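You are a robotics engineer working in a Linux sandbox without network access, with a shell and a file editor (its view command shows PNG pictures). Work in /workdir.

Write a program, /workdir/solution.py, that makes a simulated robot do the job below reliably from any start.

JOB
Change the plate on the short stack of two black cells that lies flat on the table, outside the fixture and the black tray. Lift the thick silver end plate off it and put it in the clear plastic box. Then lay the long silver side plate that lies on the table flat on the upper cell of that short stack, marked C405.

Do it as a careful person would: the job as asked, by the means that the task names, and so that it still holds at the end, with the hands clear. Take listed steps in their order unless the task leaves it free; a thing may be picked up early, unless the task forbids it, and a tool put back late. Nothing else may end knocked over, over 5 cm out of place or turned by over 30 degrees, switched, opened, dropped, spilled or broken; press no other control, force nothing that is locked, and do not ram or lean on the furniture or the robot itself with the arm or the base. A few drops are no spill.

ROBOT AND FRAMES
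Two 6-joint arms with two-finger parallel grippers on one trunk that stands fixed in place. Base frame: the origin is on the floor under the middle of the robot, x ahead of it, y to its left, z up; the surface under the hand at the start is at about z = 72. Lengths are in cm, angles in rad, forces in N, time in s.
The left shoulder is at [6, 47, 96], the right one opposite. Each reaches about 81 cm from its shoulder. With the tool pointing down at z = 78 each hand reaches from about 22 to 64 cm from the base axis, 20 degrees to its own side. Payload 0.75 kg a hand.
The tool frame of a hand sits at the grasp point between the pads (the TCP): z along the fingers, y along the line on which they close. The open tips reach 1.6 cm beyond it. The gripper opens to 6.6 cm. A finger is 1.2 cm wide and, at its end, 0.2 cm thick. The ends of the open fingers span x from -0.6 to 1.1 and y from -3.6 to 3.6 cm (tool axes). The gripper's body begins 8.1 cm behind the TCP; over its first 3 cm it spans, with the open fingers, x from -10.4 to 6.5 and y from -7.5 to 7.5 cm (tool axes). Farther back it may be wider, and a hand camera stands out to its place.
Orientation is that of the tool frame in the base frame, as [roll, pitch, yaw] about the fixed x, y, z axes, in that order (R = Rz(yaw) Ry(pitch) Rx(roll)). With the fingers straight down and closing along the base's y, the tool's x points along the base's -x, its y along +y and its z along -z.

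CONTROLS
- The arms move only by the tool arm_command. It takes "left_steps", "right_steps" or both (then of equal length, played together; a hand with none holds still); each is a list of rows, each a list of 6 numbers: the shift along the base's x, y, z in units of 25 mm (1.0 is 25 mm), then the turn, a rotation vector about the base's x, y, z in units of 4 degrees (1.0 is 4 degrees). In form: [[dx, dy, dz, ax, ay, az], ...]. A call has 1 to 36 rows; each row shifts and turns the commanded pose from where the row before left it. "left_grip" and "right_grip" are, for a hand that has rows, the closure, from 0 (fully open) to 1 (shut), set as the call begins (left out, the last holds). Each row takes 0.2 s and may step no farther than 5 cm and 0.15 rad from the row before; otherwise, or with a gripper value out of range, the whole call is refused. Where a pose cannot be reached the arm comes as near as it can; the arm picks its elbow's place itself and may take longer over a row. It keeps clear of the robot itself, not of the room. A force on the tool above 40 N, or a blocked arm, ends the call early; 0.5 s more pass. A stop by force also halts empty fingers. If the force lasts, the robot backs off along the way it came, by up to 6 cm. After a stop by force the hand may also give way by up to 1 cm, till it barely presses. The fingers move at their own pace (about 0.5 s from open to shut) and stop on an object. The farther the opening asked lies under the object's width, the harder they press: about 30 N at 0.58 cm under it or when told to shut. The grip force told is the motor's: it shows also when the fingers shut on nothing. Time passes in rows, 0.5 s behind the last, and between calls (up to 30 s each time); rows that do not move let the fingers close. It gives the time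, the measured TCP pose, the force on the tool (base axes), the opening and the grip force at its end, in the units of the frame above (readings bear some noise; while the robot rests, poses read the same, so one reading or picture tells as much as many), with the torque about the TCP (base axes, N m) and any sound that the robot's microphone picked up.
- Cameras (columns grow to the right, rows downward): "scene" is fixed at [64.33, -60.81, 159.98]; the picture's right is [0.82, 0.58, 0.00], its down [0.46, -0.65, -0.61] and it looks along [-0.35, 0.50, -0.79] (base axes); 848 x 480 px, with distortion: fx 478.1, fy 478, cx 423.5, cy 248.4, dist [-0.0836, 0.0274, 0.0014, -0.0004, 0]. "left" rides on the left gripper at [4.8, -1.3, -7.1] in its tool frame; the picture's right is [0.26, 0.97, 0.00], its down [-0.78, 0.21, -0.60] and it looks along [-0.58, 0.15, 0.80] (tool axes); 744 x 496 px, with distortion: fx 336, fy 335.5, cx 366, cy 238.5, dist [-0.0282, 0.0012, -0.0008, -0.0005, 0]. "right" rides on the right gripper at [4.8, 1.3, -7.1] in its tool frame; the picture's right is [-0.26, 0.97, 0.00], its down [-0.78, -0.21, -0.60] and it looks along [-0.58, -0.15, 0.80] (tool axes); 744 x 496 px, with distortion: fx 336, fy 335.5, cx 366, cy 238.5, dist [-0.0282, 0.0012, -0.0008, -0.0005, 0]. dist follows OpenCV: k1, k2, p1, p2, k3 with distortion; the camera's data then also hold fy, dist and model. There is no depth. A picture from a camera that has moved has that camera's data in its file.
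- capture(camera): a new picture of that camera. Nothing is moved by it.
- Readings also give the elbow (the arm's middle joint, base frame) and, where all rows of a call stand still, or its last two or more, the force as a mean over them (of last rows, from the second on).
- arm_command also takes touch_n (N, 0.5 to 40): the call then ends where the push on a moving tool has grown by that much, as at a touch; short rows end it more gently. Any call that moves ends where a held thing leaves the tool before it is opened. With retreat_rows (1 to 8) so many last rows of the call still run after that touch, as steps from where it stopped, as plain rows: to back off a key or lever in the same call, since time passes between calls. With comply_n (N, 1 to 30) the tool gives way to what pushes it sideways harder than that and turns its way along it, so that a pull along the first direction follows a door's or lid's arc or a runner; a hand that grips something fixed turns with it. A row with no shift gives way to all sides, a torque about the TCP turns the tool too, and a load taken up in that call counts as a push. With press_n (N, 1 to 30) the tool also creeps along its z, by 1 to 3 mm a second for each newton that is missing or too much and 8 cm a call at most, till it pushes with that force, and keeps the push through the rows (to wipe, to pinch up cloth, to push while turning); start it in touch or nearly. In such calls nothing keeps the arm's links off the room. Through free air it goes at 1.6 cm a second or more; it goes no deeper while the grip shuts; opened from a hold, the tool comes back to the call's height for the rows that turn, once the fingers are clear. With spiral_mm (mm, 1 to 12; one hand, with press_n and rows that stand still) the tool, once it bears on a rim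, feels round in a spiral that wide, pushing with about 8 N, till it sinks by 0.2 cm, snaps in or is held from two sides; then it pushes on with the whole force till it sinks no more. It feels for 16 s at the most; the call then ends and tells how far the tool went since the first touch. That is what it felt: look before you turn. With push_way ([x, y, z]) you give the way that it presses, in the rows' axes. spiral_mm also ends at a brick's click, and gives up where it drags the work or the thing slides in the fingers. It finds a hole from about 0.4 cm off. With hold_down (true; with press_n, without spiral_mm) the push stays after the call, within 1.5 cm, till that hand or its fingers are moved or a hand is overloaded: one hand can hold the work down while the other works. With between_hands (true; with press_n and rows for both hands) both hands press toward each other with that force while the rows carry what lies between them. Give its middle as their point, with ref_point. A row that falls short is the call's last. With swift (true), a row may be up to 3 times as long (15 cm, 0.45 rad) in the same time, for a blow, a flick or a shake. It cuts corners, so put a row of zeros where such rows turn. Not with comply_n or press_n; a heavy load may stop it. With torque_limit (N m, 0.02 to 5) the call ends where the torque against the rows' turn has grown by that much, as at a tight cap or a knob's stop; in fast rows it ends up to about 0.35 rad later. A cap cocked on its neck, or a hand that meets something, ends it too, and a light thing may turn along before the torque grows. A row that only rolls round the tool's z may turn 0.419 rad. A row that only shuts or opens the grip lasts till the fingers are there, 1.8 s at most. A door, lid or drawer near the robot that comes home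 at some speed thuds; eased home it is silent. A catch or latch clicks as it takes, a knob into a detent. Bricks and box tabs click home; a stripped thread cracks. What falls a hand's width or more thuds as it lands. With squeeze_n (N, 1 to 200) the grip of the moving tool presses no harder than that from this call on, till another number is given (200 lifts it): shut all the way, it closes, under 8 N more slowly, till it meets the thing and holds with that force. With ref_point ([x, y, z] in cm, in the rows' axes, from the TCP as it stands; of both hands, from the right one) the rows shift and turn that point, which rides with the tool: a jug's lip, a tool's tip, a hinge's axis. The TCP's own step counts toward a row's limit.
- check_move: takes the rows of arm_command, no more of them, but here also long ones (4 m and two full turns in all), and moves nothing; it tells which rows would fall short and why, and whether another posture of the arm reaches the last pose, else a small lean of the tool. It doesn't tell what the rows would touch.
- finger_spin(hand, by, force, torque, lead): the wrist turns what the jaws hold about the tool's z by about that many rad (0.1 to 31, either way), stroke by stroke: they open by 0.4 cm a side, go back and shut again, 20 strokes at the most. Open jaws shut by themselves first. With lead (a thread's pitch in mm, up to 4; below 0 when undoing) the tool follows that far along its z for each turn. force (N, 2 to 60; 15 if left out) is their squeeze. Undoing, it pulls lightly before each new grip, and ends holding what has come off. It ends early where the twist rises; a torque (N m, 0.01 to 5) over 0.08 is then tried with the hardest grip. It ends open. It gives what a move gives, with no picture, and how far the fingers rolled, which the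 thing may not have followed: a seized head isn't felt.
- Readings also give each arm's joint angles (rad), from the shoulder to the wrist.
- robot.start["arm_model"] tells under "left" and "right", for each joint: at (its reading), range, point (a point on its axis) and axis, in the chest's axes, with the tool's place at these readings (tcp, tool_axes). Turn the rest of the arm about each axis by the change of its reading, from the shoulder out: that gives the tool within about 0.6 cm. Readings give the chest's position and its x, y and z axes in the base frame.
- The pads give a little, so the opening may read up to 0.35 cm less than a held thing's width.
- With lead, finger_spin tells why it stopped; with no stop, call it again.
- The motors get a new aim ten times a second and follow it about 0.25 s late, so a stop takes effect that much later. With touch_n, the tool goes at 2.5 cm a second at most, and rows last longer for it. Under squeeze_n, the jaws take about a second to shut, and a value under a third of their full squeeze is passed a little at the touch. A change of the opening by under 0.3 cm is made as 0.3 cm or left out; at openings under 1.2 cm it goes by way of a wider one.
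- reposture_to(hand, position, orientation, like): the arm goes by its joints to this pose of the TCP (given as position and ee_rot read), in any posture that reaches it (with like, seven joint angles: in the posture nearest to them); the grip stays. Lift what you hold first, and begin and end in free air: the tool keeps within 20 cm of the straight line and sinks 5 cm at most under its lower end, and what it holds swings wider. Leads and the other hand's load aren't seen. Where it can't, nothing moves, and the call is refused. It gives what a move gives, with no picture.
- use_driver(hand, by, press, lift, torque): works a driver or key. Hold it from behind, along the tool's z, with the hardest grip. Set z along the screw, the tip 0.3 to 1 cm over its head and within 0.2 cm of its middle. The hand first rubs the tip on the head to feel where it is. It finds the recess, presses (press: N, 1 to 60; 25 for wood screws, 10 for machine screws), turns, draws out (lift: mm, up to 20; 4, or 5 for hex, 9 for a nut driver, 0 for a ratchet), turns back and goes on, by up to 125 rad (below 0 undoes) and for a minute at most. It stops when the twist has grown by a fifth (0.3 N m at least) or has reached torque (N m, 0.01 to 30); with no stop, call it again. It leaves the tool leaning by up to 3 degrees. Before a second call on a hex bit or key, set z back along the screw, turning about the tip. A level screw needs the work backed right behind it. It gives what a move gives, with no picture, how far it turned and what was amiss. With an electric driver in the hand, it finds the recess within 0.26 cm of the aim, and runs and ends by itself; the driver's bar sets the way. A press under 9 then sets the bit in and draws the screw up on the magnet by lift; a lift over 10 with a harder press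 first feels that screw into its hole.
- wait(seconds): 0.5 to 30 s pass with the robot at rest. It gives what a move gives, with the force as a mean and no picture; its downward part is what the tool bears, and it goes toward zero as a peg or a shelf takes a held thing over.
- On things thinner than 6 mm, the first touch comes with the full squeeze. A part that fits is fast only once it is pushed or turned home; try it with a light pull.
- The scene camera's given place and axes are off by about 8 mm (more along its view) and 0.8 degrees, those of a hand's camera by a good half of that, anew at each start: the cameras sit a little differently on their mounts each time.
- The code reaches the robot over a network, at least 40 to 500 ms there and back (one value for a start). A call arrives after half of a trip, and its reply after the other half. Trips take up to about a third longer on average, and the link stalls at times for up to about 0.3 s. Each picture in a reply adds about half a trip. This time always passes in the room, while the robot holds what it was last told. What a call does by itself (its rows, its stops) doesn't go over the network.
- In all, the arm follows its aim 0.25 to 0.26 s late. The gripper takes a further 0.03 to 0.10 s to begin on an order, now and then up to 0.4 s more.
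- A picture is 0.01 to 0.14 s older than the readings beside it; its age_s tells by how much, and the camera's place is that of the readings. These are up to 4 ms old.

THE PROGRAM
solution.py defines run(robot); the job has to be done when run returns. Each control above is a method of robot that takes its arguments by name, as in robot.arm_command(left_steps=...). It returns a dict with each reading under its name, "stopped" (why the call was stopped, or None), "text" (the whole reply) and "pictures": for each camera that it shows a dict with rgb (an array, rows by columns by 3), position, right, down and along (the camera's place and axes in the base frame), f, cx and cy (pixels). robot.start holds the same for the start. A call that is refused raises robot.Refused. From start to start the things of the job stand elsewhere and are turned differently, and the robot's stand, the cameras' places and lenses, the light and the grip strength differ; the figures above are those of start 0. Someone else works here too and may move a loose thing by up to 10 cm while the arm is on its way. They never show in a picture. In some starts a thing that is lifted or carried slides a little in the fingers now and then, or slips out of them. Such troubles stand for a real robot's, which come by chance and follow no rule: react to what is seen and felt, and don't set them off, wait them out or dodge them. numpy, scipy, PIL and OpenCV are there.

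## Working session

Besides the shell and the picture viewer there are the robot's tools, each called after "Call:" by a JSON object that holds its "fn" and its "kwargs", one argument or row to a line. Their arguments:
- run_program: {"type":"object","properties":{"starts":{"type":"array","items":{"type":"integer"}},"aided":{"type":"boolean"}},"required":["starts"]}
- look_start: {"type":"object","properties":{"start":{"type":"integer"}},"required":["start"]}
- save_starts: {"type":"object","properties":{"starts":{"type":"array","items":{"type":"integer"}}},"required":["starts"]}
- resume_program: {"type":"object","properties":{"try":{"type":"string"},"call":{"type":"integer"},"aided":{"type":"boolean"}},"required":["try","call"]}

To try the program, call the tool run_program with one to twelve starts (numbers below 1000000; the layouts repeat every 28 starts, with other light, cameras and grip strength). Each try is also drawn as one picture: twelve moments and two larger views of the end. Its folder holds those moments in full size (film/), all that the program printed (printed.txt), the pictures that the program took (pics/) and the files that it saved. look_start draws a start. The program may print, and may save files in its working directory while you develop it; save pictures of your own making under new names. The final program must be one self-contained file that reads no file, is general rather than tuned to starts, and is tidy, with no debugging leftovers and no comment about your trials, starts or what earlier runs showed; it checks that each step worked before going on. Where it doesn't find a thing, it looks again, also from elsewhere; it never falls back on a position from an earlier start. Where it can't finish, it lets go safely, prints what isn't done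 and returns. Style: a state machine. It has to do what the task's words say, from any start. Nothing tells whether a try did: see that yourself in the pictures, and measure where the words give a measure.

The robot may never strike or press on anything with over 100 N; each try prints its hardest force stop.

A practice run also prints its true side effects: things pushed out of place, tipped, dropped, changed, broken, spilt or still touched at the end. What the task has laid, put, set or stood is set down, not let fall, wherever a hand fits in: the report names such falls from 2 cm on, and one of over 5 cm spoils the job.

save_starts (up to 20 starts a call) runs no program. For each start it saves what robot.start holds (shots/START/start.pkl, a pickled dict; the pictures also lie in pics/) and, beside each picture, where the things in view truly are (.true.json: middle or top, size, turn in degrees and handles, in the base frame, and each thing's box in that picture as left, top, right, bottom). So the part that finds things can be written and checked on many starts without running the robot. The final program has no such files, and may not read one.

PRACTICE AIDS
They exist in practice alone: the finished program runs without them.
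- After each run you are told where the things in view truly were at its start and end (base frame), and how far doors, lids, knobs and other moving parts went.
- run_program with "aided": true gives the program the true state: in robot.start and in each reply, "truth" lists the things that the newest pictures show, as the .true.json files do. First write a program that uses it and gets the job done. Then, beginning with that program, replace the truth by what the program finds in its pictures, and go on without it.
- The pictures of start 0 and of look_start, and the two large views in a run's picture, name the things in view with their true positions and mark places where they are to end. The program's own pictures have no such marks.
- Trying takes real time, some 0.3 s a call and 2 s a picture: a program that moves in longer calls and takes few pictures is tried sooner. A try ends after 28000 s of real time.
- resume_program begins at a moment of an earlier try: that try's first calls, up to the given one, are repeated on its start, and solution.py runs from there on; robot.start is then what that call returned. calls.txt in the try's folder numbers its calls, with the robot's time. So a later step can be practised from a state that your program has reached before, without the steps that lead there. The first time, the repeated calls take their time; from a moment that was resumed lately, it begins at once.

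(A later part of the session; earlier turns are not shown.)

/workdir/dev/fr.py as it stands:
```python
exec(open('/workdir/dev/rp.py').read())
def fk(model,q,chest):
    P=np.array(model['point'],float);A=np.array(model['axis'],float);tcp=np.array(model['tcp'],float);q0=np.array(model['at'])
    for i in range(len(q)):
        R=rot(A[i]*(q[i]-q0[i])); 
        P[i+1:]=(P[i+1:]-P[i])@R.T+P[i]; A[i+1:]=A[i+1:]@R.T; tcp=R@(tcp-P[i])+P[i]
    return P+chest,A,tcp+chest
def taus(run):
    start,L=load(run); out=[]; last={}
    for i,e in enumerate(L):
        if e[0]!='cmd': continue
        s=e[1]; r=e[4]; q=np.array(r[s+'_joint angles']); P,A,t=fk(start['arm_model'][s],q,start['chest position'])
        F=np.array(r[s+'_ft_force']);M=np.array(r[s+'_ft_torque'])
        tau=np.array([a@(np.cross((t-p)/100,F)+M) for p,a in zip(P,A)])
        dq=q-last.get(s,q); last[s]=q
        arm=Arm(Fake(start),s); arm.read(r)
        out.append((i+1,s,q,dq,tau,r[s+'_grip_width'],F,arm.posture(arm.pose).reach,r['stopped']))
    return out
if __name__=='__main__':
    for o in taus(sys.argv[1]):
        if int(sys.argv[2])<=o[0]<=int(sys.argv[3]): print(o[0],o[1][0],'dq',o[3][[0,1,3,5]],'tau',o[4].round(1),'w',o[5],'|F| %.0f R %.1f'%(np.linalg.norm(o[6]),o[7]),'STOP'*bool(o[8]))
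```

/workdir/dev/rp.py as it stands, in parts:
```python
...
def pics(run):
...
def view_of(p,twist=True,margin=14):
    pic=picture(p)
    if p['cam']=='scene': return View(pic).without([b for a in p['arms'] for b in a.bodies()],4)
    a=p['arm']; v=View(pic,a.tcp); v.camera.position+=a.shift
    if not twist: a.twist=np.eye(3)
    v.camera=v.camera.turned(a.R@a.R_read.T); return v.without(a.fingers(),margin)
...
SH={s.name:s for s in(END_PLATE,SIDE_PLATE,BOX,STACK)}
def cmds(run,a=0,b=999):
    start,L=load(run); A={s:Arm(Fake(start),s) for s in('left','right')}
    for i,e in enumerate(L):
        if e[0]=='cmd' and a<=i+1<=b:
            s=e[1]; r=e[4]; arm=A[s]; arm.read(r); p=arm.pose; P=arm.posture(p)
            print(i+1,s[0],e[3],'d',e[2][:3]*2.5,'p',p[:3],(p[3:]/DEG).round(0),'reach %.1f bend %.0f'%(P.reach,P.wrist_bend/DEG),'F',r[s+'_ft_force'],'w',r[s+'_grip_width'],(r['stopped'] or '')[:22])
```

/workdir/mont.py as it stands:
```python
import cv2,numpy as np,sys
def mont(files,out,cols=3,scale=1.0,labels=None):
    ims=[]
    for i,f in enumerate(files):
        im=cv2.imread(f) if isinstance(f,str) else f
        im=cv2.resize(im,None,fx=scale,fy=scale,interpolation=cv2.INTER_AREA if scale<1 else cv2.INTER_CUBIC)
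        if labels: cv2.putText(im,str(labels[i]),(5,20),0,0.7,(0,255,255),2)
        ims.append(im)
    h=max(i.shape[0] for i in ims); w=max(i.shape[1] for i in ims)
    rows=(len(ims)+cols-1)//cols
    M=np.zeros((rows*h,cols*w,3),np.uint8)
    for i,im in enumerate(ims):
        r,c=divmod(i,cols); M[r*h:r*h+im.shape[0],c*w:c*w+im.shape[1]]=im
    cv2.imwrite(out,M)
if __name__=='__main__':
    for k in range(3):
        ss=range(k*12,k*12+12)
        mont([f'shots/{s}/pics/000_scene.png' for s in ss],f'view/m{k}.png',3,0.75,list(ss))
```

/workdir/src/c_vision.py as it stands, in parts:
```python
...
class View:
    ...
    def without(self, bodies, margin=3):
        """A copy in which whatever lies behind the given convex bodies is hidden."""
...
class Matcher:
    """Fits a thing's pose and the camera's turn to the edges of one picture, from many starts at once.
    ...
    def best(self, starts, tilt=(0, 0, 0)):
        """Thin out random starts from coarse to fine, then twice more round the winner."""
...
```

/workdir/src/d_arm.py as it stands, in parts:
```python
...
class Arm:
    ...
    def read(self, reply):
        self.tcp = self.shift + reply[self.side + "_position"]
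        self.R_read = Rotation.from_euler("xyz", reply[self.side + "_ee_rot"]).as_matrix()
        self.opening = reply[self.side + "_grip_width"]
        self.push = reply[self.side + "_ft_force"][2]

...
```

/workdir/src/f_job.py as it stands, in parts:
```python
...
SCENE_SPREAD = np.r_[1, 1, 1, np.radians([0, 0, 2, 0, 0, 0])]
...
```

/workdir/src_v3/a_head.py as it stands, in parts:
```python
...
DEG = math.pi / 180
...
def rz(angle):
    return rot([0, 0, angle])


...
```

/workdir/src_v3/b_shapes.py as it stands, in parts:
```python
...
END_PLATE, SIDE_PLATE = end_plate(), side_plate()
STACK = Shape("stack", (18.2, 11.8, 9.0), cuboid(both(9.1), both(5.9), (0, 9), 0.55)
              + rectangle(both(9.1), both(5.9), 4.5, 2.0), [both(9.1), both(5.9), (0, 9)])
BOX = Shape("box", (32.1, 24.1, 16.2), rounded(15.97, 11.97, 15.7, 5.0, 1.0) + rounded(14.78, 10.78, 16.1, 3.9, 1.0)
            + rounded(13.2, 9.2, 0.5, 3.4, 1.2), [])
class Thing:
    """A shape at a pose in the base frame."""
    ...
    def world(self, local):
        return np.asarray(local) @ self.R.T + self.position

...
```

```bash
cd /workdir && cat runs/023_start5/diag.txt | cut -c1-170 | head -230
```

```text
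[survey] call 0 t 0
    #1 end plate q0.58 s1.00 err [-0.4 -0.8 -0.5] -0
    #1 stack q0.71 s0.71 err [-0.2 -0.7 -0.3] 0
    #1 box q0.54 s1.00 err [0.5 0.9 1.6] -0
    #1 side plate q0.64 s1.00 err [-0.4 -0.8 -0.3] 1
[choose] call 8 t 20
    plan right c5.0 draw grip [0.9 5.6] pick [53.9 -2.6 81.5] [80. 40.  0.] place [51.6 -0.7 81.5] [40. 40.  0.] reach [55.4 52. ]
[approach] call 8 t 20
    #3 end plate q0.58 s1.00 err [-0.4 -0.8 -0.5] -0
    #4 end plate q0.54 s0.84 err [ 0.6 -0.1 -0.5] 1
    shift [-1.1 -0.2  0.5] twist [ 1.8 -2.2  0.6] 
[hover] call 14 t 33
    #5 end plate q0.58 s0.61 err [-0.5 -0.3  0.4] -1
    shift [-0.8 -0.4  0.1] twist [ 2.1 -1.3 -0. ] 
[grasp] call 17 t 45
    lowered: off [ 0.   0.  -0.1] [ 0.2 -0.  -0.2]
    shut 0.59
[draw] call 24 t 57
[survey] call 28 t 70
    #6 end plate q0.46 s1.00 err [-0.2 -0.9 -0.6] 0
    #6 stack q0.66 s0.73 err [-0.2 -0.8 -0.4] 1
    #6 box q0.52 s0.97 err [0.6 1.1 1.7] 0
    #6 side plate q0.65 s1.00 err [-0.4 -0.8 -0.3] 1
[choose] call 31 t 79
    plan right c1.2 carry grip [0.5 0. ] pick [55.1 -5.  81.5] [38. 30.  0.] place [ 34.8 -27.4  72.9] [-89.  30.   0.] reach [56.1 41.4]
[approach] call 31 t 79
    #7 end plate q0.46 s1.00 err [-0.2 -0.8 -0.5] 0
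    #8 end plate q0.58 s0.99 err [-0.  -1.  -0.3] -1
    shift [-0.8 -0.1  0.4] twist [ 0.9 -3.  -0.7] 
[hover] call 35 t 88
    #9 end plate q0.56 s0.52 err [ 0.1 -0.5  0. ] 0
    shift [-1.1 -0.1  0.3] twist [ 1.1 -3.1 -0.7] 
[grasp] call 38 t 97
    lowered: off [ 0.   0.  -0.1] [0.2 0.2 0.1]
    shut 0.59
    route ['[ 34.7 -24.3  76.9] [91. 35.  0.]'] 3 from [ 58.4 -14.9  83. ] [23. 35.  0.] R 52.0
[lift] call 47 t 111
[carry] call 49 t 119
[aim] call 52 t 129
    load q0.30 err [-1.   0.6  2.6] 1
    #10 box q0.54 s0.82 err [0.5 0.9 1.6] 0
    route ['[ 34.7 -24.3  76.9] [91. 35.  0.]'] 2 from [ 34.5 -28.4  95.4] [91. 36.  0.] R 35.8
[set_down] call 53 t 129
    lowered: off [0.4 0.3 1.2] [ 0.1  0.9 -0.6]
[survey] call 62 t 146
    #11 end plate NONE q0.25
    #11 end plate NONE q0.24
    #12 end plate q0.56 s0.94 err [-0.5  0.4  0.2] 1
    shift [-1.1 -0.1  0.1] twist [ 1.3 -3.6 -0.7] 
    #12 end plate NONE q0.24
    #12 stack q0.68 s1.00 err [-0.2 -0.7 -0.4] 0
    #12 box q0.54 s0.88 err [0.5 1.  1.7] 0
    #12 side plate q0.64 s1.00 err [-0.5 -0.8 -0.3] 1
[choose] call 68 t 159
    plan left c2.4 carry grip [ 1.6 -5.3] pick [43.  24.  72.2] [-102.   45.    0.] place [56.7  2.6 81.2] [-10.  45.   0.] reach [41.7 55.4]
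[approach] call 68 t 159
    #13 side plate q0.65 s0.83 err [-0.4 -0.8 -0.2] 1
    #14 side plate q0.64 s0.86 err [-0.4 -0.2 -0.8] -4
    shift [-0.8 -0.3  0.8] twist [ 0.2 -2.7 -4.7] 
[hover] call 74 t 175
    #15 side plate q0.62 s0.41 err [-1.1 -1.4 -0.2] -2
    shift [-0.2  0.6  1.1] twist [-2.5 -0.5 -5.3] 
[grasp] call 77 t 185
    lowered: off [ 0.8 -0.6  0.9] [0.4 1.  1.4]
Setback: the fingers landed on something.
[recover] call 84 t 196
[survey] call 87 t 202
    #16 end plate NONE q0.25
    #16 stack q0.69 s1.00 err [-0.2 -0.7 -0.4] 0
    #16 box q0.54 s0.88 err [0.6 1.  1.7] 0
    #16 side plate q0.64 s1.00 err [-0.4 -0.8 -0.3] 1
[choose] call 90 t 208
    plan left c2.5 carry grip [-2.6  5.3] pick [31.7 22.2 72.2] [78. 45.  0.] place [56.2  2.8 81.2] [-10.  45.   0.] reach [46.  55.2]
[approach] call 90 t 208
    #17 side plate q0.65 s1.00 err [-0.5 -0.8 -0.2] 1
    #18 side plate q0.61 s1.00 err [-1.2  1.  -0. ] 1
    shift [ 0.5 -1.1  1.1] twist [-2.2  2.4 -4.9] 
[hover] call 94 t 221
    #19 side plate q0.48 s0.40 err [ 0.7 -0.6  1. ] 1
    shift [-0.5 -1.3  0.1] twist [-1.7  1.6 -5.4] 
    #20 side plate q0.52 s0.40 err [-0.2 -0.5 -0.2] 1
    shift [-0.7 -1.5  0.3] twist [-2.1  2.1 -4.3] 
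[grasp] call 100 t 237
    lowered: off [ 0.6 -0.4  0.7] [ 1.6  0.2 -2.2]
    shut 0.15
    route ['[56.7  2.  86.6] [-5. 45.  0.]'] 3 from [32.5 22.7 75.2] [78. 45.  0.] R 44.4
[lift] call 107 t 249
[carry] call 109 t 253
   STOP 111 stopped in row 20 (left hand): the held thing left the tool; the commanded pose is now the
Setback: the part slipped out of the fingers.
[recover] call 111 t 260
[survey] call 114 t 266
    #21 end plate NONE q0.25
    #21 stack q0.78 s0.47 err [-0.1 -0.5 -0.4] -0
    #21 box q0.53 s0.84 err [0.5 0.8 1.5] 0
    #21 side plate q0.64 s1.00 err [-0.4 -0.7 -0.4] 0
[choose] call 118 t 275
    plan left c1.3 carry grip [-1.6  5.3] pick [44.2 16.6 72.2] [26. 45.  0.] place [56.8  2.1 81.2] [-5. 45.  0.] reach [43.8 55.1]
[approach] call 118 t 275
    #22 side plate q0.64 s1.00 err [-0.4 -0.7 -0.3] 0
    #23 side plate q0.68 s0.96 err [-0.3 -0.6 -0.4] 0
    shift [-0.8 -1.4  0.8] twist [ 0.3  2.  -4.5] 
[hover] call 122 t 286
    #24 side plate q0.53 s0.40 err [ 0.  -1.2  0.5] -2
    shift [-1.2 -0.9  0.3] twist [-1.3  2.2 -5.1] 
[grasp] call 127 t 299
    lowered: off [ 0.9 -0.8  0.6] [ 2.2  1.1 -3.1]
    shut 0.18
    route ['[57.3  2.7 86.6] [-10.  45.   0.]'] 3 from [45.1 15.8 75.2] [26. 45.  0.] R 45.6
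[lift] call 136 t 312
[carry] call 138 t 316
[aim] call 141 t 324
    shift [-1.6  0.7  0.3] twist [-1.3  2.2 -5.1] 
    load q0.68 err [-0.2  0.1  1.3] 1
    #25 stack q0.44 s0.61 err [-0.3  2.9 -2.1] -1
    route ['[56.9  6.5 86.6] [-3. 45.  0.]'] 2 from [56.8  6.6 89.3] [-9. 45. -2.] R 53.9
[set_down] call 142 t 324
    lowered: off [ 0.   0.7 -2. ] [-0.2 -0.9  1.3]
[survey] call 157 t 348
    #26 end plate NONE q0.24
    #26 stack q0.41 s0.55 err [3.4 5.7 1.2] -1
    #26 box q0.54 s0.88 err [0.6 1.1 1.8] 0
    #26 side plate q0.61 s1.00 err [-0.4 -0.6  0. ] 1
[choose] call 161 t 359
    plan left c2.8 carry grip [-3.6  5.3] pick [52.7 13.8 72.2] [-0. 45.  0.] place [58.3  7.6 81.2] [-6. 45.  0.] reach [47.8 54.4]
[approach] call 161 t 359
    #27 side plate q0.61 s1.00 err [-0.3 -0.6  0. ] 1
    #28 side plate q0.57 s0.92 err [-0.7  1.6 -0.9] 1
    shift [-1.1 -1.3  1.1] twist [ 1.2  0.8 -5. ] 
[hover] call 165 t 369
    #29 side plate q0.71 s0.55 err [4.4 2.3 7.4] 16
    shift [-1.1 -1.3  1.1] twist [ 1.2  0.8 -5. ] REJECTED
Setback: the side plate isn't under the hand.
[recover] call 169 t 380
[survey] call 169 t 380
    #30 end plate NONE q0.24
    #30 stack q0.71 s0.86 err [-0.1 -0.3 -0. ] 0
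    #30 box q0.54 s0.88 err [0.6 1.1 1.7] 0
    #30 side plate q0.61 s1.00 err [-0.4 -0.6  0. ] 1
[choose] call 174 t 393
    plan left c2.3 carry grip [-1.6  5.3] pick [54.7 13.8 72.2] [-0. 45.  0.] place [56.7  2.6 81.2] [-10.  45.   0.] reach [48.5 55.3]
[approach] call 174 t 393
    #31 side plate q0.61 s1.00 err [-0.3 -0.6  0. ] 1
    #32 side plate q0.64 s0.95 err [-0.5 -0.7  0.2] 1
    shift [-1.  -1.3  0.9] twist [ 1.5  1.2 -4.9] 
[hover] call 178 t 404
    #33 side plate q0.54 s0.40 err [-0.2 -1.6  0.6] -1
    shift [-1.3 -0.4  0.2] twist [ 0.   1.5 -6.1] 
[grasp] call 182 t 415
    lowered: off [ 0.3 -0.3  0.5] [ 1.   0.5 -1.2]
    shut 0.15
    route ['[56.2  2.8 87.2] [-10.  45.   0.]'] 3 from [54.  16.5 75.6] [-0. 45.  0.] R 45.9
[lift] call 190 t 427
[carry] call 192 t 431
   STOP 193 stopped in row 6 (left hand): the held thing left the tool; the commanded pose is now the 
Setback: the part slipped out of the fingers.
[recover] call 193 t 434
[survey] call 196 t 439
    #34 end plate NONE q0.24
    #34 stack q0.70 s0.70 err [-0.2 -0.5 -0.1] 0
    #34 box q0.54 s0.88 err [0.6 1.1 1.8] 0
    #34 side plate q0.65 s1.00 err [-0.4 -0.6 -0.1] 0
[choose] call 200 t 448
    plan left c2.9 carry grip [ 2.6 -5.3] pick [54.8 22.1 72.2] [-7. 45.  0.] place [56.2  2.7 81.2] [-10.  45.   0.] reach [42.8 55.3]
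[approach] call 200 t 448
    #35 side plate q0.65 s1.00 err [-0.4 -0.6 -0.1] 0
    #36 side plate q0.60 s0.94 err [-0.4  0.7 -0.6] 1
    shift [-1.2 -1.3  0.8] twist [ 1.2  0.4 -5. ] 
[hover] call 204 t 458
    #37 side plate q0.52 s0.40 err [-0.4 -1.8  0.5] -2
    shift [-1.4 -0.2  0.3] twist [-0.1  1.1 -6.5] 
    #38 side plate q0.57 s0.40 err [-0.1 -0.6 -0.2] -0
    shift [-1.6 -0.2  0.5] twist [-0.7  1.4 -6.1] 
[grasp] call 210 t 473
    lowered: off [ 1.2 -0.5  0.7] [ 1.7  2.5 -1.7]
Setback: the fingers landed on something.
[recover] call 219 t 486
[survey] call 222 t 491
    #39 end plate NONE q0.24
    #39 stack q0.69 s1.00 err [-0.2 -0.6 -0.4] 0
    #39 box q0.54 s0.88 err [0.6 1.  1.7] 0
    #39 side plate q0.65 s1.00 err [-0.4 -0.6 -0.1] 0
[choose] call 226 t 500
    plan left c3.2 carry grip [ 2.6 -5.3] pick [54.8 22.1 72.2] [-7. 45.  0.] place [56.2  2.7 81.2] [-10.  45.   0.] reach [43.1 55.5]
[approach] call 226 t 500
    #40 side plate q0.65 s1.00 err [-0.4 -0.6 -0.1] 0
    #41 side plate q0.59 s0.94 err [-0.8  1.  -0.3] 1
    shift [-1.2 -1.5  0.8] twist [ 0.8  0.5 -5. ] 
[hover] call 230 t 509
    #42 side plate q0.54 s0.40 err [-0.4 -2.   0.5] -2
    shift [-1.4 -0.2  0.3] twist [-0.1  1.1 -6.5] 
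    #43 side plate q0.55 s0.40 err [-0.3 -0.5 -0.1] -0
    shift [-1.5 -0.2  0.4] twist [-0.5  1.3 -6.2] 
[grasp] call 236 t 524
    lowered: off [ 1.1 -0.6  0.7] [ 1.6  2.7 -1.5]
    shut 0.15
    route ['[56.2  2.7 87.2] [-10.  45.   0.]'] 2 from [55.  21.  75.6] [ 3. 45.  0.] R 44.6
[lift] call 246 t 537
[carry] call 248 t 541
[aim] call 250 t 547
    shift [-2.2  0.8  0.4] twist [-0.5  1.3 -6.2] 
    load q0.67 err [-0.1  0.   1.6] 0
    #44 stack q0.60 s0.53 err [-0.3 -0.9 -0.8] -0
    route ['[56.   3.1 87.2] [-12.  45.   0.]'] 2 from [56.   3.7 89.1] [-7. 47. -2.] R 55.9
[set_down] call 251 t 547
    lowered: off [ 0.4 -0.2  0.6] [ 0.5  1.7 -0.4]
[survey] call 264 t 570
    #45 end plate NONE q0.24
    #45 stack q0.43 s0.62 err [-0.3  3.1 -2. ] -0
    #45 box q0.54 s0.88 err [0.6 1.1 1.8] 0
    #45 side plate q0.63 s1.00 err [-0.2 -0.7 -0.2] 1
[choose] call 269 t 587
    plan left c2.8 carry grip [ 3.6 -5.3] pick [55.   2.6 81.2] [-12.  45.   0.] place [54.4  6.4 81.2] [-0. 45.  0.] reach [55.6 54.5]
[approach] call 269 t 587
    #46 side plate q0.63 s1.00 err [-0.2 -0.7 -0.2] 1
    #47 side plate q0.61 s1.00 err [-1.1  1.6 -0.3] 2
    shift [-1.2 -0.7  0.8] twist [ 1.2  1.6 -5.2] 
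[hover] call 273 t 596
    #48 side plate q0.65 s0.40 err [-0.2 -0.9  0.2] -0
    shift [-1.3 -0.3  0.5] twist [ 0.4  1.4 -5.6] 
[grasp] call 276 t 608
    lowered: off [ 0.5 -0.2  0.7] [ 1.2  1.6 -1.4]
    shut 0.18
    route ['[55.4  6.4 87.2] [-0. 45.  0.]'] 2 from [56.5  2.2 84.6] [-22.  45.   0.] R 54.5
[lift] call 286 t 622
[carry] call 288 t 629
[aim] call 289 t 632
    shift [-1.5  1.   0.5] twist [ 0.4  1.4 -5.6] 
    load q0.65 err [-0.2 -0.1  1.2] 0
    #49 stack q0.47 s0.70 err [-0.2  3.4 -1.4] -0
```

```bash
cd /workdir && python3 -c "
exec(open('dev/rp.py').read())
cmds('023_start2',38,49); print(); cmds('023_start2',68,75); print(); cmds('023_start5',44,53); print(); cmds('023_start1',50,62); print(); cmds('023_start1',92,100); print(); cmds('023_start5',100,112); print(); cmds('023_start5',186,194)
" | cut -c1-190; python3 dev/fr.py 023_start2 42 47; grep -n "lift\|route\|plan\|lowered" runs/023_start1/diag.txt runs/023_start0/diag.txt | cut -c1-190
```

```text
38 r 3 d [ 0.05  0.02 -1.3 ] p [54.29  0.51 83.52] [61. 34. -7.] reach 56.4 bend 39 F [0.2, -0.8, 5.2] w 3.6 
39 r 2 d [-0.09 -0.13 -0.6 ] p [54.17  0.45 82.91] [61. 34. -7.] reach 56.4 bend 39 F [6.6, 6.5, 5.2] w 3.6 
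40 r 2 d [ 0.02 -0.08 -0.6 ] p [54.01  0.34 82.35] [61. 34. -7.] reach 56.1 bend 38 F [7.4, 6.7, 4.5] w 3.6 
41 r 2 d [ 0.18  0.03 -0.6 ] p [53.84  0.25 81.37] [61. 33. -6.] reach 56.1 bend 38 F [-20.3, -18.6, 2.3] w 3.6 
42 r 2 d [ 0.33  0.11 -0.6 ] p [54.36  0.5  81.33] [61. 35. -7.] reach 56.2 bend 37 F [-13.2, -13.1, 6.9] w 3.61 
43 r 4 d [0. 0. 0.] p [54.37  0.68 81.35] [61. 35. -7.] reach 56.2 bend 36 F [-6.0, -5.6, 6.5] w 0.58 
44 r 7 d [0. 0. 3.] p [53.92  0.06 81.38] [61. 32. -6.] reach 56.4 bend 40 F [-14.0, -13.6, -7.8] w 0.58 
45 r 17 d [-9.67  0.32  3.6 ] p [46.91 -0.12 81.8 ] [54. 31. -7.] reach 52.1 bend 34 F [-16.0, -19.1, -0.5] w 0.58 stopped in row 16 (rig
46 r 3 d [0.  0.  2.5] p [46.74 -0.19 82.36] [53. 29. -7.] reach 52.6 bend 37 F [-0.2, 0.5, 0.0] w 0.0 stopped in row 3 (righ
47 r 4 d [0. 0. 0.] p [46.27  0.23 82.37] [54. 29. -7.] reach 52.6 bend 37 F [-5.8, -2.8, -0.6] w 1.34 
48 r 5 d [-0.43 -0.54  6.5 ] p [46.2  -0.79 86.77] [53. 27. -7.] reach 53.2 bend 45 F [-3.2, -2.8, -8.4] w 1.4 
49 r 4 d [0. 0. 0.] p [46.15 -0.72 86.95] [53. 27. -7.] reach 53.3 bend 46 F [-0.7, -1.7, -8.7] w 6.58 

68 r 1 d [ 0.03 -0.05 -0.6 ] p [40.52 -0.58 73.41] [68. 18. -1.] reach 52.3 bend 40 F [-14.1, -17.4, 4.8] w 3.58 
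69 r 1 d [ 0.27  0.24 -0.59] p [40.77 -0.34 73.22] [68. 18. -1.] reach 52.4 bend 40 F [-13.4, -17.1, 9.3] w 3.59 
70 r 4 d [0. 0. 0.] p [40.77 -0.17 73.23] [69. 19. -1.] reach 52.5 bend 40 F [-14.9, -18.4, 7.6] w 0.72 
71 r 4 d [0. 0. 3.] p [40.   -0.63 73.2 ] [70. 16. -0.] reach 52.5 bend 42 F [2.0, 4.6, -9.8] w 0.59 
72 r 17 d [-4.95 -4.01  3.76] p [35.76 -4.62 77.05] [18. 19. -4.] reach 48.1 bend 45 F [11.6, 20.2, -14.3] w 0.58 
73 r 13 d [-5.57  3.69 18.8 ] p [30.46 -0.4  95.24] [18. 18. -2.] reach 53.1 bend 73 F [0.2, -1.2, -15.4] w 0.58 
74 r 16 d [ 13.53 -24.26   0.61] p [ 44.14 -23.91  97.39] [ 5. 18.  1.] reach 45.0 bend 61 F [18.7, 13.0, -2.0] w 0.58 

44 r 1 d [-0.05  0.02 -0.6 ] p [56.16 -4.9  81.83] [42. 32.  2.] reach 55.1 bend 38 F [4.4, 2.6, 5.0] w 3.59 
45 r 1 d [-0.   0.1 -0.6] p [56.16 -4.91 81.08] [42. 32.  2.] reach 55.1 bend 38 F [-0.6, -1.2, 4.6] w 3.59 
46 r 1 d [-0.01  0.1  -0.6 ] p [56.2  -4.76 81.05] [43. 32.  2.] reach 55.1 bend 37 F [-10.2, -8.3, 6.7] w 3.63 
47 r 4 d [0. 0. 0.] p [56.23 -4.68 81.02] [43. 32.  2.] reach 55.2 bend 38 F [-12.2, -10.3, 6.7] w 0.59 
48 r 7 d [0. 0. 3.] p [55.82 -5.05 81.03] [43. 30.  2.] reach 55.3 bend 40 F [-0.6, -1.5, -7.0] w 0.59 
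49 r 25 d [ 3.25 -9.94  3.62] p [ 58.84 -14.84  83.22] [23. 30.  1.] reach 52.4 bend 37 F [18.4, 12.1, -11.7] w 0.59 
50 r 15 d [ 2.63 -9.09 11.42] p [ 61.87 -23.68  94.38] [22. 31.  2.] reach 53.0 bend 48 F [5.9, 3.0, -10.8] w 0.59 
51 r 21 d [-26.06  -4.67   0.27] p [ 36.21 -28.33  97.9 ] [89. 36.  4.] reach 37.9 bend 70 F [14.9, 5.4, -5.1] w 0.59 
52 r 3 d [-0.55  0.1  -3.24] p [ 35.53 -28.47  95.03] [90. 32.  2.] reach 35.8 bend 63 F [13.0, 1.6, -2.6] w 0.59 

50 r 1 d [-0.11 -0.09 -0.6 ] p [54.59 -4.96 83.77] [60. 32. -1.] reach 54.6 bend 42 F [-19.6, -14.6, 0.8] w 3.6 
51 r 1 d [ 0.03 -0.01 -0.6 ] p [54.47 -5.07 82.89] [60. 31. -1.] reach 54.7 bend 42 F [-21.7, -16.4, 1.9] w 3.6 
52 r 1 d [ 0.13  0.08 -0.6 ] p [54.6  -4.98 82.45] [59. 31. -1.] reach 54.7 bend 42 F [-12.8, -10.1, 4.7] w 3.6 
53 r 1 d [ 0.   0.  -0.6] p [54.77 -4.78 82.23] [60. 32. -1.] reach 54.7 bend 41 F [-2.7, -1.9, 4.9] w 3.6 
54 r 4 d [0. 0. 0.] p [54.91 -4.74 82.24] [60. 32. -1.] reach 54.7 bend 40 F [5.2, 2.9, 8.0] w 0.56 
55 r 7 d [0. 0. 3.] p [54.36 -5.2  82.27] [59. 30.  0.] reach 54.9 bend 44 F [-7.3, -5.3, -9.1] w 0.56 
56 r 11 d [-5.66  0.17  3.35] p [50.18 -5.42 82.37] [52. 28. -0.] reach 51.8 bend 38 F [-18.8, -17.0, -2.6] w 0.56 stopped in row 11 (rig
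57 r 3 d [0.  0.  2.5] p [50.11 -5.76 82.66] [52. 26.  0.] reach 52.2 bend 41 F [-8.6, -7.7, -11.5] w 0.56 
58 r 3 d [-1.25  0.85  0.97] p [49.28 -4.88 82.91] [50. 30. -1.] reach 50.7 bend 33 F [21.2, 19.9, -11.4] w 0.56 
59 r 12 d [-5.14  3.57 12.71] p [44.64 -0.81 95.  ] [49. 30. -1.] reach 53.2 bend 50 F [0.5, -0.4, -15.6] w 0.56 
60 r 21 d [ -6.39 -28.12   0.62] p [ 38.28 -28.36  99.07] [-7. 35. -3.] reach 36.6 bend 57 F [12.0, 13.0, -5.6] w 0.56 
61 r 4 d [ 0.08 -0.67 -3.44] p [ 38.12 -29.31  96.56] [-10.  32.   0.] reach 34.8 bend 51 F [1.9, 4.1, -1.0] w 0.56 

92 l 1 d [ 0.   0.  -0.6] p [54.96 26.51 73.  ] [131.  -1.   2.] reach 52.2 bend 58 F [-1.2, 0.5, 4.9] w 3.2 
93 l 1 d [-0.19  0.01 -0.59] p [54.73 26.62 72.3 ] [131.  -0.   2.] reach 52.3 bend 58 F [-10.3, 4.5, 6.8] w 3.2 
94 l 1 d [ 0.02 -0.09 -0.6 ] p [54.76 26.6  72.3 ] [131.  -0.   2.] reach 52.3 bend 58 F [-18.6, 8.0, 14.5] w 3.2 
95 l 4 d [0. 0. 0.] p [54.95 26.53 72.3 ] [132.  -1.   2.] reach 52.4 bend 58 F [-9.0, 4.5, 11.3] w 0.16 
96 l 4 d [0. 0. 3.] p [54.04 26.85 72.31] [132.   2.   3.] reach 52.4 bend 60 F [8.7, -3.2, -9.4] w 0.16 
97 l 4 d [-0.14 -1.3   2.5 ] p [54.09 25.55 74.54] [131.   0.   2.] reach 52.2 bend 60 F [16.7, -7.9, -10.9] w 0.16 
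98 l 9 d [-3.83  1.54 11.3 ] p [50.97 26.6  86.33] [131.  -1.   2.] reach 50.0 bend 69 F [20.2, -7.4, -4.9] w 0.16 
99 l 14 d [-11.43 -13.96  -0.48] p [38.7  12.96 86.61] [91. -1.  2.] reach 48.4 bend 68 F [-5.1, 5.3, -1.2] w 0.0 stopped in row 14 (lef
100 l 4 d [0. 0. 0.] p [38.67 12.98 86.63] [91. -1.  2.] reach 48.4 bend 68 F [-4.0, 3.5, -1.2] w 1.4 

101 l 4 d [0. 0. 0.] p [32.25 24.91 76.29] [69. 47.  5.] reach 43.6 bend 79 F [0.1, -1.1, -3.2] w 3.18 
102 l 3 d [ 0.31 -0.19 -1.65] p [32.73 24.51 75.32] [72. 47.  2.] reach 43.7 bend 77 F [-4.9, 6.5, 6.1] w 3.18 
103 l 2 d [-0.12  0.16 -1.99] p [32.48 24.85 73.4 ] [72. 47.  3.] reach 43.8 bend 76 F [-5.7, 10.5, 6.8] w 3.18 
104 l 1 d [ 0.12 -0.16 -0.6 ] p [32.6  24.79 72.79] [71. 47.  3.] reach 44.0 bend 75 F [-5.5, 10.8, 6.8] w 3.18 
105 l 1 d [-0.   -0.09 -0.6 ] p [32.89 24.46 72.54] [72. 47.  1.] reach 44.4 bend 75 F [-6.3, 9.8, 12.6] w 3.18 
106 l 1 d [ 0.   0.  -0.6] p [33.17 24.33 72.51] [73. 47.  0.] reach 44.5 bend 75 F [-4.7, 7.9, 20.9] w 3.18 
107 l 4 d [0. 0. 0.] p [33.21 24.28 72.54] [72. 47.  1.] reach 44.5 bend 75 F [-4.6, 8.3, 22.6] w 0.15 
108 l 3 d [0. 0. 3.] p [32.53 24.74 73.13] [70. 48.  4.] reach 44.2 bend 76 F [7.7, -10.1, -13.4] w 0.15 
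109 l 3 d [ 0.65 -0.44  2.21] p [32.95 24.45 75.3 ] [71. 47.  3.] reach 44.2 bend 78 F [2.1, -4.6, -12.0] w 0.15 
110 l 8 d [-0.19 -5.14 13.03] p [33.19 19.19 87.87] [71. 47.  3.] reach 49.0 bend 99 F [-0.4, 2.8, -9.9] w 0.15 
111 l 36 d [21.55 -9.77  0.36] p [50.13 12.65 89.35] [28. 45.  0.] reach 52.6 bend 70 F [-2.4, 3.6, 0.2] w 0.0 stopped in row 20 (lef
112 l 4 d [0. 0. 0.] p [50.13 12.66 89.34] [28. 45.  0.] reach 52.6 bend 70 F [4.0, -3.9, 1.1] w 1.41 

186 l 2 d [-0.    0.05 -1.21] p [54.97 14.21 73.46] [-9. 46.  6.] reach 47.7 bend 30 F [-9.2, 9.3, 7.1] w 3.15 
187 l 1 d [ 0.06  0.03 -0.6 ] p [54.92 14.21 72.94] [-9. 46.  6.] reach 47.7 bend 30 F [-9.6, 10.1, 7.9] w 3.15 
188 l 1 d [ 0.11  0.03 -0.6 ] p [55.03 14.04 72.49] [-9. 46.  6.] reach 47.9 bend 30 F [-11.4, 8.8, 8.8] w 3.15 
189 l 1 d [-0.   0.2 -0.6] p [55.28 13.99 72.49] [-8. 47.  5.] reach 48.0 bend 30 F [-9.5, 7.8, 11.0] w 3.15 
190 l 4 d [0. 0. 0.] p [55.32 13.96 72.5 ] [-9. 47.  6.] reach 48.1 bend 30 F [-9.8, 8.8, 11.8] w 0.15 
191 l 3 d [0. 0. 3.] p [54.78 14.6  72.62] [-9. 45.  7.] reach 47.8 bend 31 F [10.4, -9.6, -12.2] w 0.15 
192 l 4 d [0.51 2.39 3.32] p [55.17 16.94 75.72] [-10.  45.   7.] reach 45.9 bend 29 F [12.5, -12.7, -12.5] w 0.15 
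193 l 7 d [ 2.11  2.29 13.22] p [57.16 18.47 86.39] [-9. 46.  6.] reach 46.3 bend 31 F [2.0, -1.2, 0.3] w 0.0 stopped in row 6 (left
194 l 4 d [0. 0. 0.] p [57.17 18.48 86.39] [-9. 47.  6.] reach 46.3 bend 31 F [2.5, -2.2, 1.5] w 1.41 
42 r dq [ 0.    0.01 -0.01 -0.02] tau [ 0.  -1.8  0.   2.5  0.1  2.7  0. ] w 3.61 |F| 20 R 56.2 
43 r dq [ 0.    0.    0.   -0.01] tau [ 0.2 -3.3  0.  -0.4  0.   0.7 -0. ] w 0.58 |F| 10 R 56.2 
44 r dq [-0.   -0.   -0.02  0.07] tau [ 0.   7.2  0.   7.6 -0.2  3.6  0. ] w 0.58 |F| 21 R 56.4 
45 r dq [ 0.13 -0.18  0.33 -0.12] tau [-0.1  3.   0.   7.3  0.2  3.8 -0.1] w 0.58 |F| 25 R 52.1 STOP
46 r dq [ 0.    0.   -0.03  0.06] tau [ 0.3 -0.3  0.  -0.3  0.1 -0.3  0.1] w 0.0 |F| 1 R 52.6 STOP
47 r dq [ 0.01 -0.   -0.    0.  ] tau [ 1.7  0.7  0.   1.6  0.3  0.6 -0. ] w 1.34 |F| 6 R 52.6 
runs/023_start1/diag.txt:7:    plan right c4.8 draw grip [-4.7  5.6] pick [54.6 -7.8 81.5] [80. 30.  0.] place [47.  -5.1 81.5] [50. 30.  0.] reach [55.5 48.8]
runs/023_start1/diag.txt:16:    lowered: off [ 0.3  0.2 -0.3] [ 0.7  0.6 -0.9]
runs/023_start1/diag.txt:25:    plan right c0.3 carry grip [0.5 0. ] pick [55.6 -5.5 81.5] [59. 30.  0.] place [ 39.3 -29.4  72.9] [-9. 30.  0.] reach [54.4 30.1]
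runs/023_start1/diag.txt:34:    lowered: off [0.2 0.2 0.1] [ 0.   0.5 -0. ]
runs/023_start1/diag.txt:36:    route ['[ 39.3 -29.4  76.9] [-9. 30.  0.]'] 3 from [50.  -5.3 83. ] [49. 30.  0.] R 50.2
runs/023_start1/diag.txt:37:[lift] call 54 t 123
runs/023_start1/diag.txt:44:    route ['[ 39.3 -29.3  76.9] [-7. 30.  0.]'] 2 from [ 38.3 -29.7  95.9] [-10.  31.   1.] R 34.8
runs/023_start1/diag.txt:46:    lowered: off [0.2 0.2 0.4] [0.2 0.5 0.5]
runs/023_start1/diag.txt:53:    plan left c3.6 carry grip [ 0.4 -5.3] pick [55.2 26.6 72.2] [130.   0.   0.] place [41.   7.6 72.2] [30.  0.  0.] reach [52.5 52.9]
runs/023_start1/diag.txt:62:    lowered: off [ 0.   0.1 -0.1] [-0.1 -0.1 -0. ]
runs/023_start1/diag.txt:64:    route ['[39.3  8.4 76.6] [90.  0.  0.]'] 3 from [54.3 25.5 74.2] [131.   0.   0.] R 51.9
runs/023_start1/diag.txt:65:[lift] call 95 t 225
runs/023_start1/diag.txt:76:    plan left c2.7 carry grip [ 2.6 -5.3] pick [44.9 15.8 72.2] [-94.  45.   0.] place [57.   3.1 81.2] [-10.  45.   0.] reach [43.  55.4]
runs/023_start1/diag.txt:85:    lowered: off [ 0.5 -0.2  0.3] [-0.4  0.8  1.1]
runs/023_start1/diag.txt:87:    route ['[57.   2.6 87.2] [-10.  45.   0.]'] 3 from [45.4 15.7 75.6] [-95.  45.   0.] R 44.0
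runs/023_start1/diag.txt:88:[lift] call 120 t 289
runs/023_start1/diag.txt:94:    route ['[56.5  2.4 87.2] [-6. 45.  0.]'] 2 from [57.3  1.8 88.7] [-11.  45.   1.] R 56.1
runs/023_start1/diag.txt:96:    lowered: off [ 0.2 -0.2 -0.5] [ 0.2  0.6 -0.5]
runs/023_start0/diag.txt:7:    plan right c2.7 carry grip [0.5 0. ] pick [55.4 -9.1 81.5] [80. 30.  0.] place [ 39.3 -31.5  72.9] [-0. 30.  0.] reach [55.6 28.2]
runs/023_start0/diag.txt:16:    lowered: off [ 0.1 -0.   0.1] [-0.4  0.3  0.1]
runs/023_start0/diag.txt:18:    route ['[ 38.3 -31.5  76.9] [180.  30.   0.]'] 4 from [50.  -6.2 83. ] [45. 30.  0.] R 50.1
runs/023_start0/diag.txt:19:[lift] call 21 t 44
runs/023_start0/diag.txt:25:    route ['[ 38.3 -31.5  76.9] [-178.   30.    0.]'] 2 from [ 36.8 -31.8  96.6] [-178.   31.   -4.] R 48.3
runs/023_start0/diag.txt:27:    lowered: off [0.1 0.1 0.1] [ 0.5 -0.3 -0.6]
runs/023_start0/diag.txt:34:    plan left c3.6 carry grip [ 0.4 -5.3] pick [40.2 19.9 72.2] [88.  0.  0.] place [39.  13.8 72.2] [105.   0.   0.] reach [43.2 46.1]
runs/023_start0/diag.txt:43:    lowered: off [-0.  -0.   0.4] [-0.  0.  0.]
runs/023_start0/diag.txt:53:    plan right c2.5 carry grip [-3.6  5.3] pick [30.7 10.8 72.2] [89. 45.  0.] place [50.1 -4.1 81.2] [ 0. 45.  0.] reach [51.6 52.9]
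runs/023_start0/diag.txt:62:    lowered: off [0.2 0.1 0.2] [ 0.5  0.1 -0.5]
runs/023_start0/diag.txt:64:    route ['[50.1 -4.1 87.6] [ 0. 45.  0.]'] 4 from [31.  11.  76.2] [89. 45.  0.] R 50.6
runs/023_start0/diag.txt:65:[lift] call 80 t 179
runs/023_start0/diag.txt:71:    route ['[50.1 -4.1 87.6] [-1. 45.  0.]'] 2 from [50.  -3.5 91.9] [ 0. 47.  1.] R 52.6
runs/023_start0/diag.txt:73:    lowered: off [0.3 0.1 0.3] [-0.6  0.6  0.4]
```

View /workdir/runs/023_start2/film/04_98s.png

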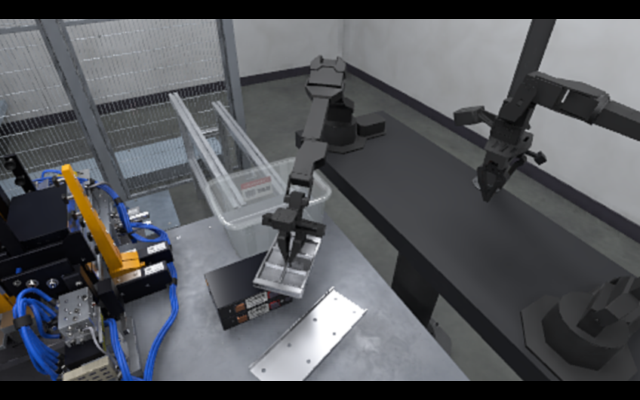

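```bash
cd /workdir && sed -n 28,62p runs/023_start0/diag.txt | cut -c1-190; python3 -c "
exec(open('dev/rp.py').read())
cmds('023_start0',44,62)
" | cut -c1-190
```

```text
[survey] call 38 t 84
    #6 end plate q0.45 s1.00 err [ 0.8 -1.3 -0.5] 0
    #6 stack q0.71 s1.00 err [ 0.8 -1.2 -0.4] 0
    #6 box q0.59 s0.99 err [ 1.  -1.7  0.6] 0
    #6 side plate q0.56 s1.00 err [ 0.8 -1.2 -0.2] -0
[choose] call 42 t 94
    plan left c3.6 carry grip [ 0.4 -5.3] pick [40.2 19.9 72.2] [88.  0.  0.] place [39.  13.8 72.2] [105.   0.   0.] reach [43.2 46.1]
[approach] call 42 t 94
    #7 side plate q0.56 s1.00 err [ 0.8 -1.2 -0.1] -0
    #8 side plate q0.64 s1.00 err [-0.   0.2  0. ] 0
    shift [ 0.7 -1.5 -0. ] twist [-0.1  2.2  0.7] 
[hover] call 46 t 107
    #9 side plate q0.66 s0.49 err [ 0.6 -1.7 -0.3] -1
    shift [ 1.  -1.1  0.3] twist [ 1.1  2.5 -0.3] 
[grasp] call 50 t 117
    lowered: off [-0.  -0.   0.4] [-0.  0.  0.]
    shut 0.0
Setback: the fingers missed the side plate.
[recover] call 59 t 131
[survey] call 62 t 138
    #10 end plate q0.45 s1.00 err [ 0.8 -1.3 -0.5] 0
    #10 stack q0.69 s1.00 err [ 0.7 -1.2 -0.3] 0
    #10 box q0.59 s0.99 err [ 1.  -1.7  0.7] -0
    #10 side plate q0.57 s1.00 err [ 0.9 -1.3 -0.1] -0
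[choose] call 65 t 147
    plan right c2.5 carry grip [-3.6  5.3] pick [30.7 10.8 72.2] [89. 45.  0.] place [50.1 -4.1 81.2] [ 0. 45.  0.] reach [51.6 52.9]
[approach] call 65 t 147
    #11 side plate q0.59 s0.78 err [ 0.8 -1.3 -0.1] -0
    #12 side plate q0.62 s0.96 err [-0.5 -2.   0.1] -0
    shift [ 1.3 -0.7 -0.2] twist [ 1.   0.1 -1.3] 
[hover] call 69 t 157
    #13 side plate q0.57 s0.53 err [ 1.1 -1.1  0.1] -0
    shift [ 1.1 -1.  -0.3] twist [ 1.3  0.3 -1.7] 
[grasp] call 72 t 167
    lowered: off [0.2 0.1 0.2] [ 0.5  0.1 -0.5]
44 l 6 d [ 0.94 -1.14 -7.84] p [34.48  8.32 96.6 ] [88. -0. -0.] reach 52.1 bend 84 F [2.3, -4.1, 6.8] w 6.59 
47 l 6 d [1.   9.11 0.04] p [35.5  17.29 95.07] [89.  3.  2.] reach 47.3 bend 80 F [14.0, -15.4, 2.0] w 6.59 
48 l 2 d [-0.06  0.24  1.51] p [35.53 17.55 96.55] [88.  2. -0.] reach 47.1 bend 80 F [12.4, -13.2, -0.1] w 6.59 
49 l 9 d [  3.95   3.95 -19.92] p [39.4  21.48 78.41] [88.  1. -2.] reach 41.4 bend 47 F [3.0, -3.3, 6.0] w 6.59 
51 l 4 d [0. 0. 0.] p [39.32 21.57 78.16] [88.  1. -2.] reach 41.3 bend 47 F [-2.7, 0.9, 3.6] w 3.2 
52 l 3 d [-0.03 -0.5  -3.53] p [38.99 21.63 74.43] [88.  3.  2.] reach 42.3 bend 47 F [-11.0, 9.0, 4.8] w 3.2 
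53 l 1 d [ 0.2  -0.5   0.17] p [39.28 21.07 74.52] [87.  3.  1.] reach 42.6 bend 47 F [-11.7, 9.4, 5.3] w 3.2 
54 l 2 d [-0.08  0.04 -1.22] p [39.33 20.92 73.57] [87.  2.  1.] reach 42.6 bend 45 F [-4.4, 3.6, 5.2] w 3.2 
55 l 1 d [-0.13  0.19 -0.6 ] p [39.45 20.86 73.23] [87.  2.  0.] reach 42.5 bend 44 F [5.0, -3.0, 7.3] w 3.2 
56 l 1 d [-0.23  0.24 -0.59] p [39.16 20.93 72.62] [87.  2.  1.] reach 42.5 bend 44 F [2.6, -3.3, 7.7] w 3.2 
57 l 1 d [ 0.05  0.17 -0.6 ] p [39.02 21.09 72.24] [87.  2.  1.] reach 42.4 bend 43 F [-4.2, 2.2, 13.3] w 3.16 
58 l 1 d [ 0.18  0.02 -0.6 ] p [39.17 21.06 72.23] [87.  3.  1.] reach 42.5 bend 43 F [-17.9, 12.0, 23.5] w 3.08 
59 l 4 d [0. 0. 0.] p [39.55 21.03 72.21] [87.  2.  1.] reach 42.7 bend 43 F [-8.5, 7.4, 21.2] w 0.0 
60 l 4 d [0. 0. 0.] p [39.53 21.03 72.21] [87.  2.  1.] reach 42.7 bend 43 F [-0.9, 0.8, 0.5] w 1.4 
61 l 5 d [-0.17  0.13  6.5 ] p [38.56 21.96 75.99] [87.  4.  3.] reach 42.4 bend 51 F [12.5, -10.4, -9.5] w 1.4 
62 l 4 d [0. 0. 0.] p [38.56 22.   76.03] [87.  4.  3.] reach 42.3 bend 51 F [2.3, -1.7, 0.9] w 6.59 
```

```bash
cd /workdir && python3 -c "
exec(open('dev/rp.py').read())
P=pics('023_start0')
for p in P[5:13]:
    t=p['T'][SIDE_PLATE]; print(p['n'],p['cam'],p['state'],t.position,round(t.yaw/DEG),t.raw.get('tilt'))
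"; ls runs/023_start0/film
```

```text
6 scene survey [34.  21.1 72. ] 88 0
7 scene approach [34.  21.1 72. ] 88 0
8 left approach [34.  21.1 72. ] 88 0
9 left hover [34.  21.1 72. ] 88 0
10 scene survey [35.2 15.7 72. ] 89 0
11 scene approach [35.2 15.7 72. ] 89 0
12 right approach [35.2 15.7 72. ] 89 0
13 right hover [35.2 15.7 72. ] 89 0
00_0s.png
01_11s.png
02_35s.png
03_53s.png
04_67s.png
05_94s.png
06_107s.png
07_138s.png
08_157s.png
09_176s.png
10_210s.png
11_226s.png
```

```bash
cd /workdir && cat > dev/s4.py <<'E'
exec(open('/workdir/dev/rp.py').read())
for run in sys.argv[1:]:
    P=pics(run); first=None
    for p in P:
        if p['cam']!='scene' or 'stack' not in p['things']: continue
        th={SH[k]:Thing(SH[k],v[0],rz(v[1])) for k,v in p['things'].items()}
        if first is None: first=th[STACK]
        if p['state'] not in('survey','aim'): continue
        v=view_of(p)
        if p['state']=='aim':
            pass
        v=v.without([t.world(t.shape.corners) for s,t in th.items() if s not in(STACK,BOX)],2)
        m=Matcher(v,first,SCENE_SPREAD/4).best(600)
        print(run,p['n'],p['state'],p['shape'],'q%.2f s%.2f'%(m.quality,m.share),(m.thing.position-first.position).round(1))
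E
python3 dev/s4.py 023_start2 023_start5 023_start0
```

```text
023_start2 6 survey end plate q0.64 s0.64 [-0.1 -0.3 -0.5]
023_start2 10 survey end plate q0.64 s0.77 [-0.  -0.3 -0.5]
023_start2 15 aim end plate q0.66 s1.00 [-0.  -0.3 -0.6]
023_start2 16 survey end plate q0.66 s1.00 [-0.  -0.2 -0.5]
023_start2 22 aim side plate q0.44 s0.83 [-0.1 -0.3 -0.3]
023_start2 23 survey side plate q0.60 s0.40 [-0.1 -0.3 -0.2]
023_start2 28 aim side plate q0.59 s0.40 [-0.1 -0.3 -0.3]
023_start2 29 survey side plate q0.70 s0.41 [ 0.  -0.3 -0.6]
023_start5 6 survey end plate q0.63 s0.75 [-0.  -0.1 -0.1]
023_start5 10 aim end plate q0.66 s0.73 [-0.  -0.2 -0.2]
023_start5 11 survey end plate q0.68 s1.00 [-0.  -0.  -0.3]
023_start5 16 survey side plate q0.68 s1.00 [ 0.  -0.  -0.3]
023_start5 21 survey side plate q0.82 s0.45 [ 0.   0.1 -0.2]
023_start5 25 aim side plate q0.32 s0.70 [-0.1 -0.1 -0. ]
023_start5 26 survey side plate q0.62 s0.40 [ 0.1  0.1 -0.1]
023_start5 30 survey side plate q0.72 s0.86 [ 0.  -0.  -0.2]
023_start5 34 survey side plate q0.73 s0.67 [ 0.   0.  -0.1]
023_start5 39 survey side plate q0.69 s1.00 [ 0.  -0.1 -0.2]
023_start5 44 aim side plate q0.38 s0.79 [-0.  -0.1 -0.1]
023_start5 45 survey side plate q0.57 s0.41 [-0.1 -0.1 -0.1]
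023_start5 49 aim side plate q0.51 s0.40 [-0.1 -0.1 -0.1]
023_start5 50 survey side plate q0.54 s0.40 [ 0.1  0.1 -0.1]
023_start5 52 survey side plate q0.70 s0.70 [ 0.  -0.  -0.1]
023_start5 53 survey side plate q0.70 s0.70 [ 0.1  0.  -0.1]
023_start5 54 survey side plate q0.70 s0.70 [ 0.   0.  -0.1]
023_start5 55 survey side plate q0.69 s0.71 [ 0.  -0.  -0.1]
023_start0 5 aim end plate q0.64 s0.59 [-0.   0.  -0.2]
023_start0 6 survey end plate q0.71 s1.00 [-0.   0.  -0.3]
023_start0 10 survey side plate q0.70 s1.00 [-0.1  0.  -0.2]
023_start0 14 aim side plate q0.44 s1.00 [-0.   0.1 -0.2]
023_start0 15 survey side plate q0.40 s0.49 [-0.7 -0.3 -0.1]
```

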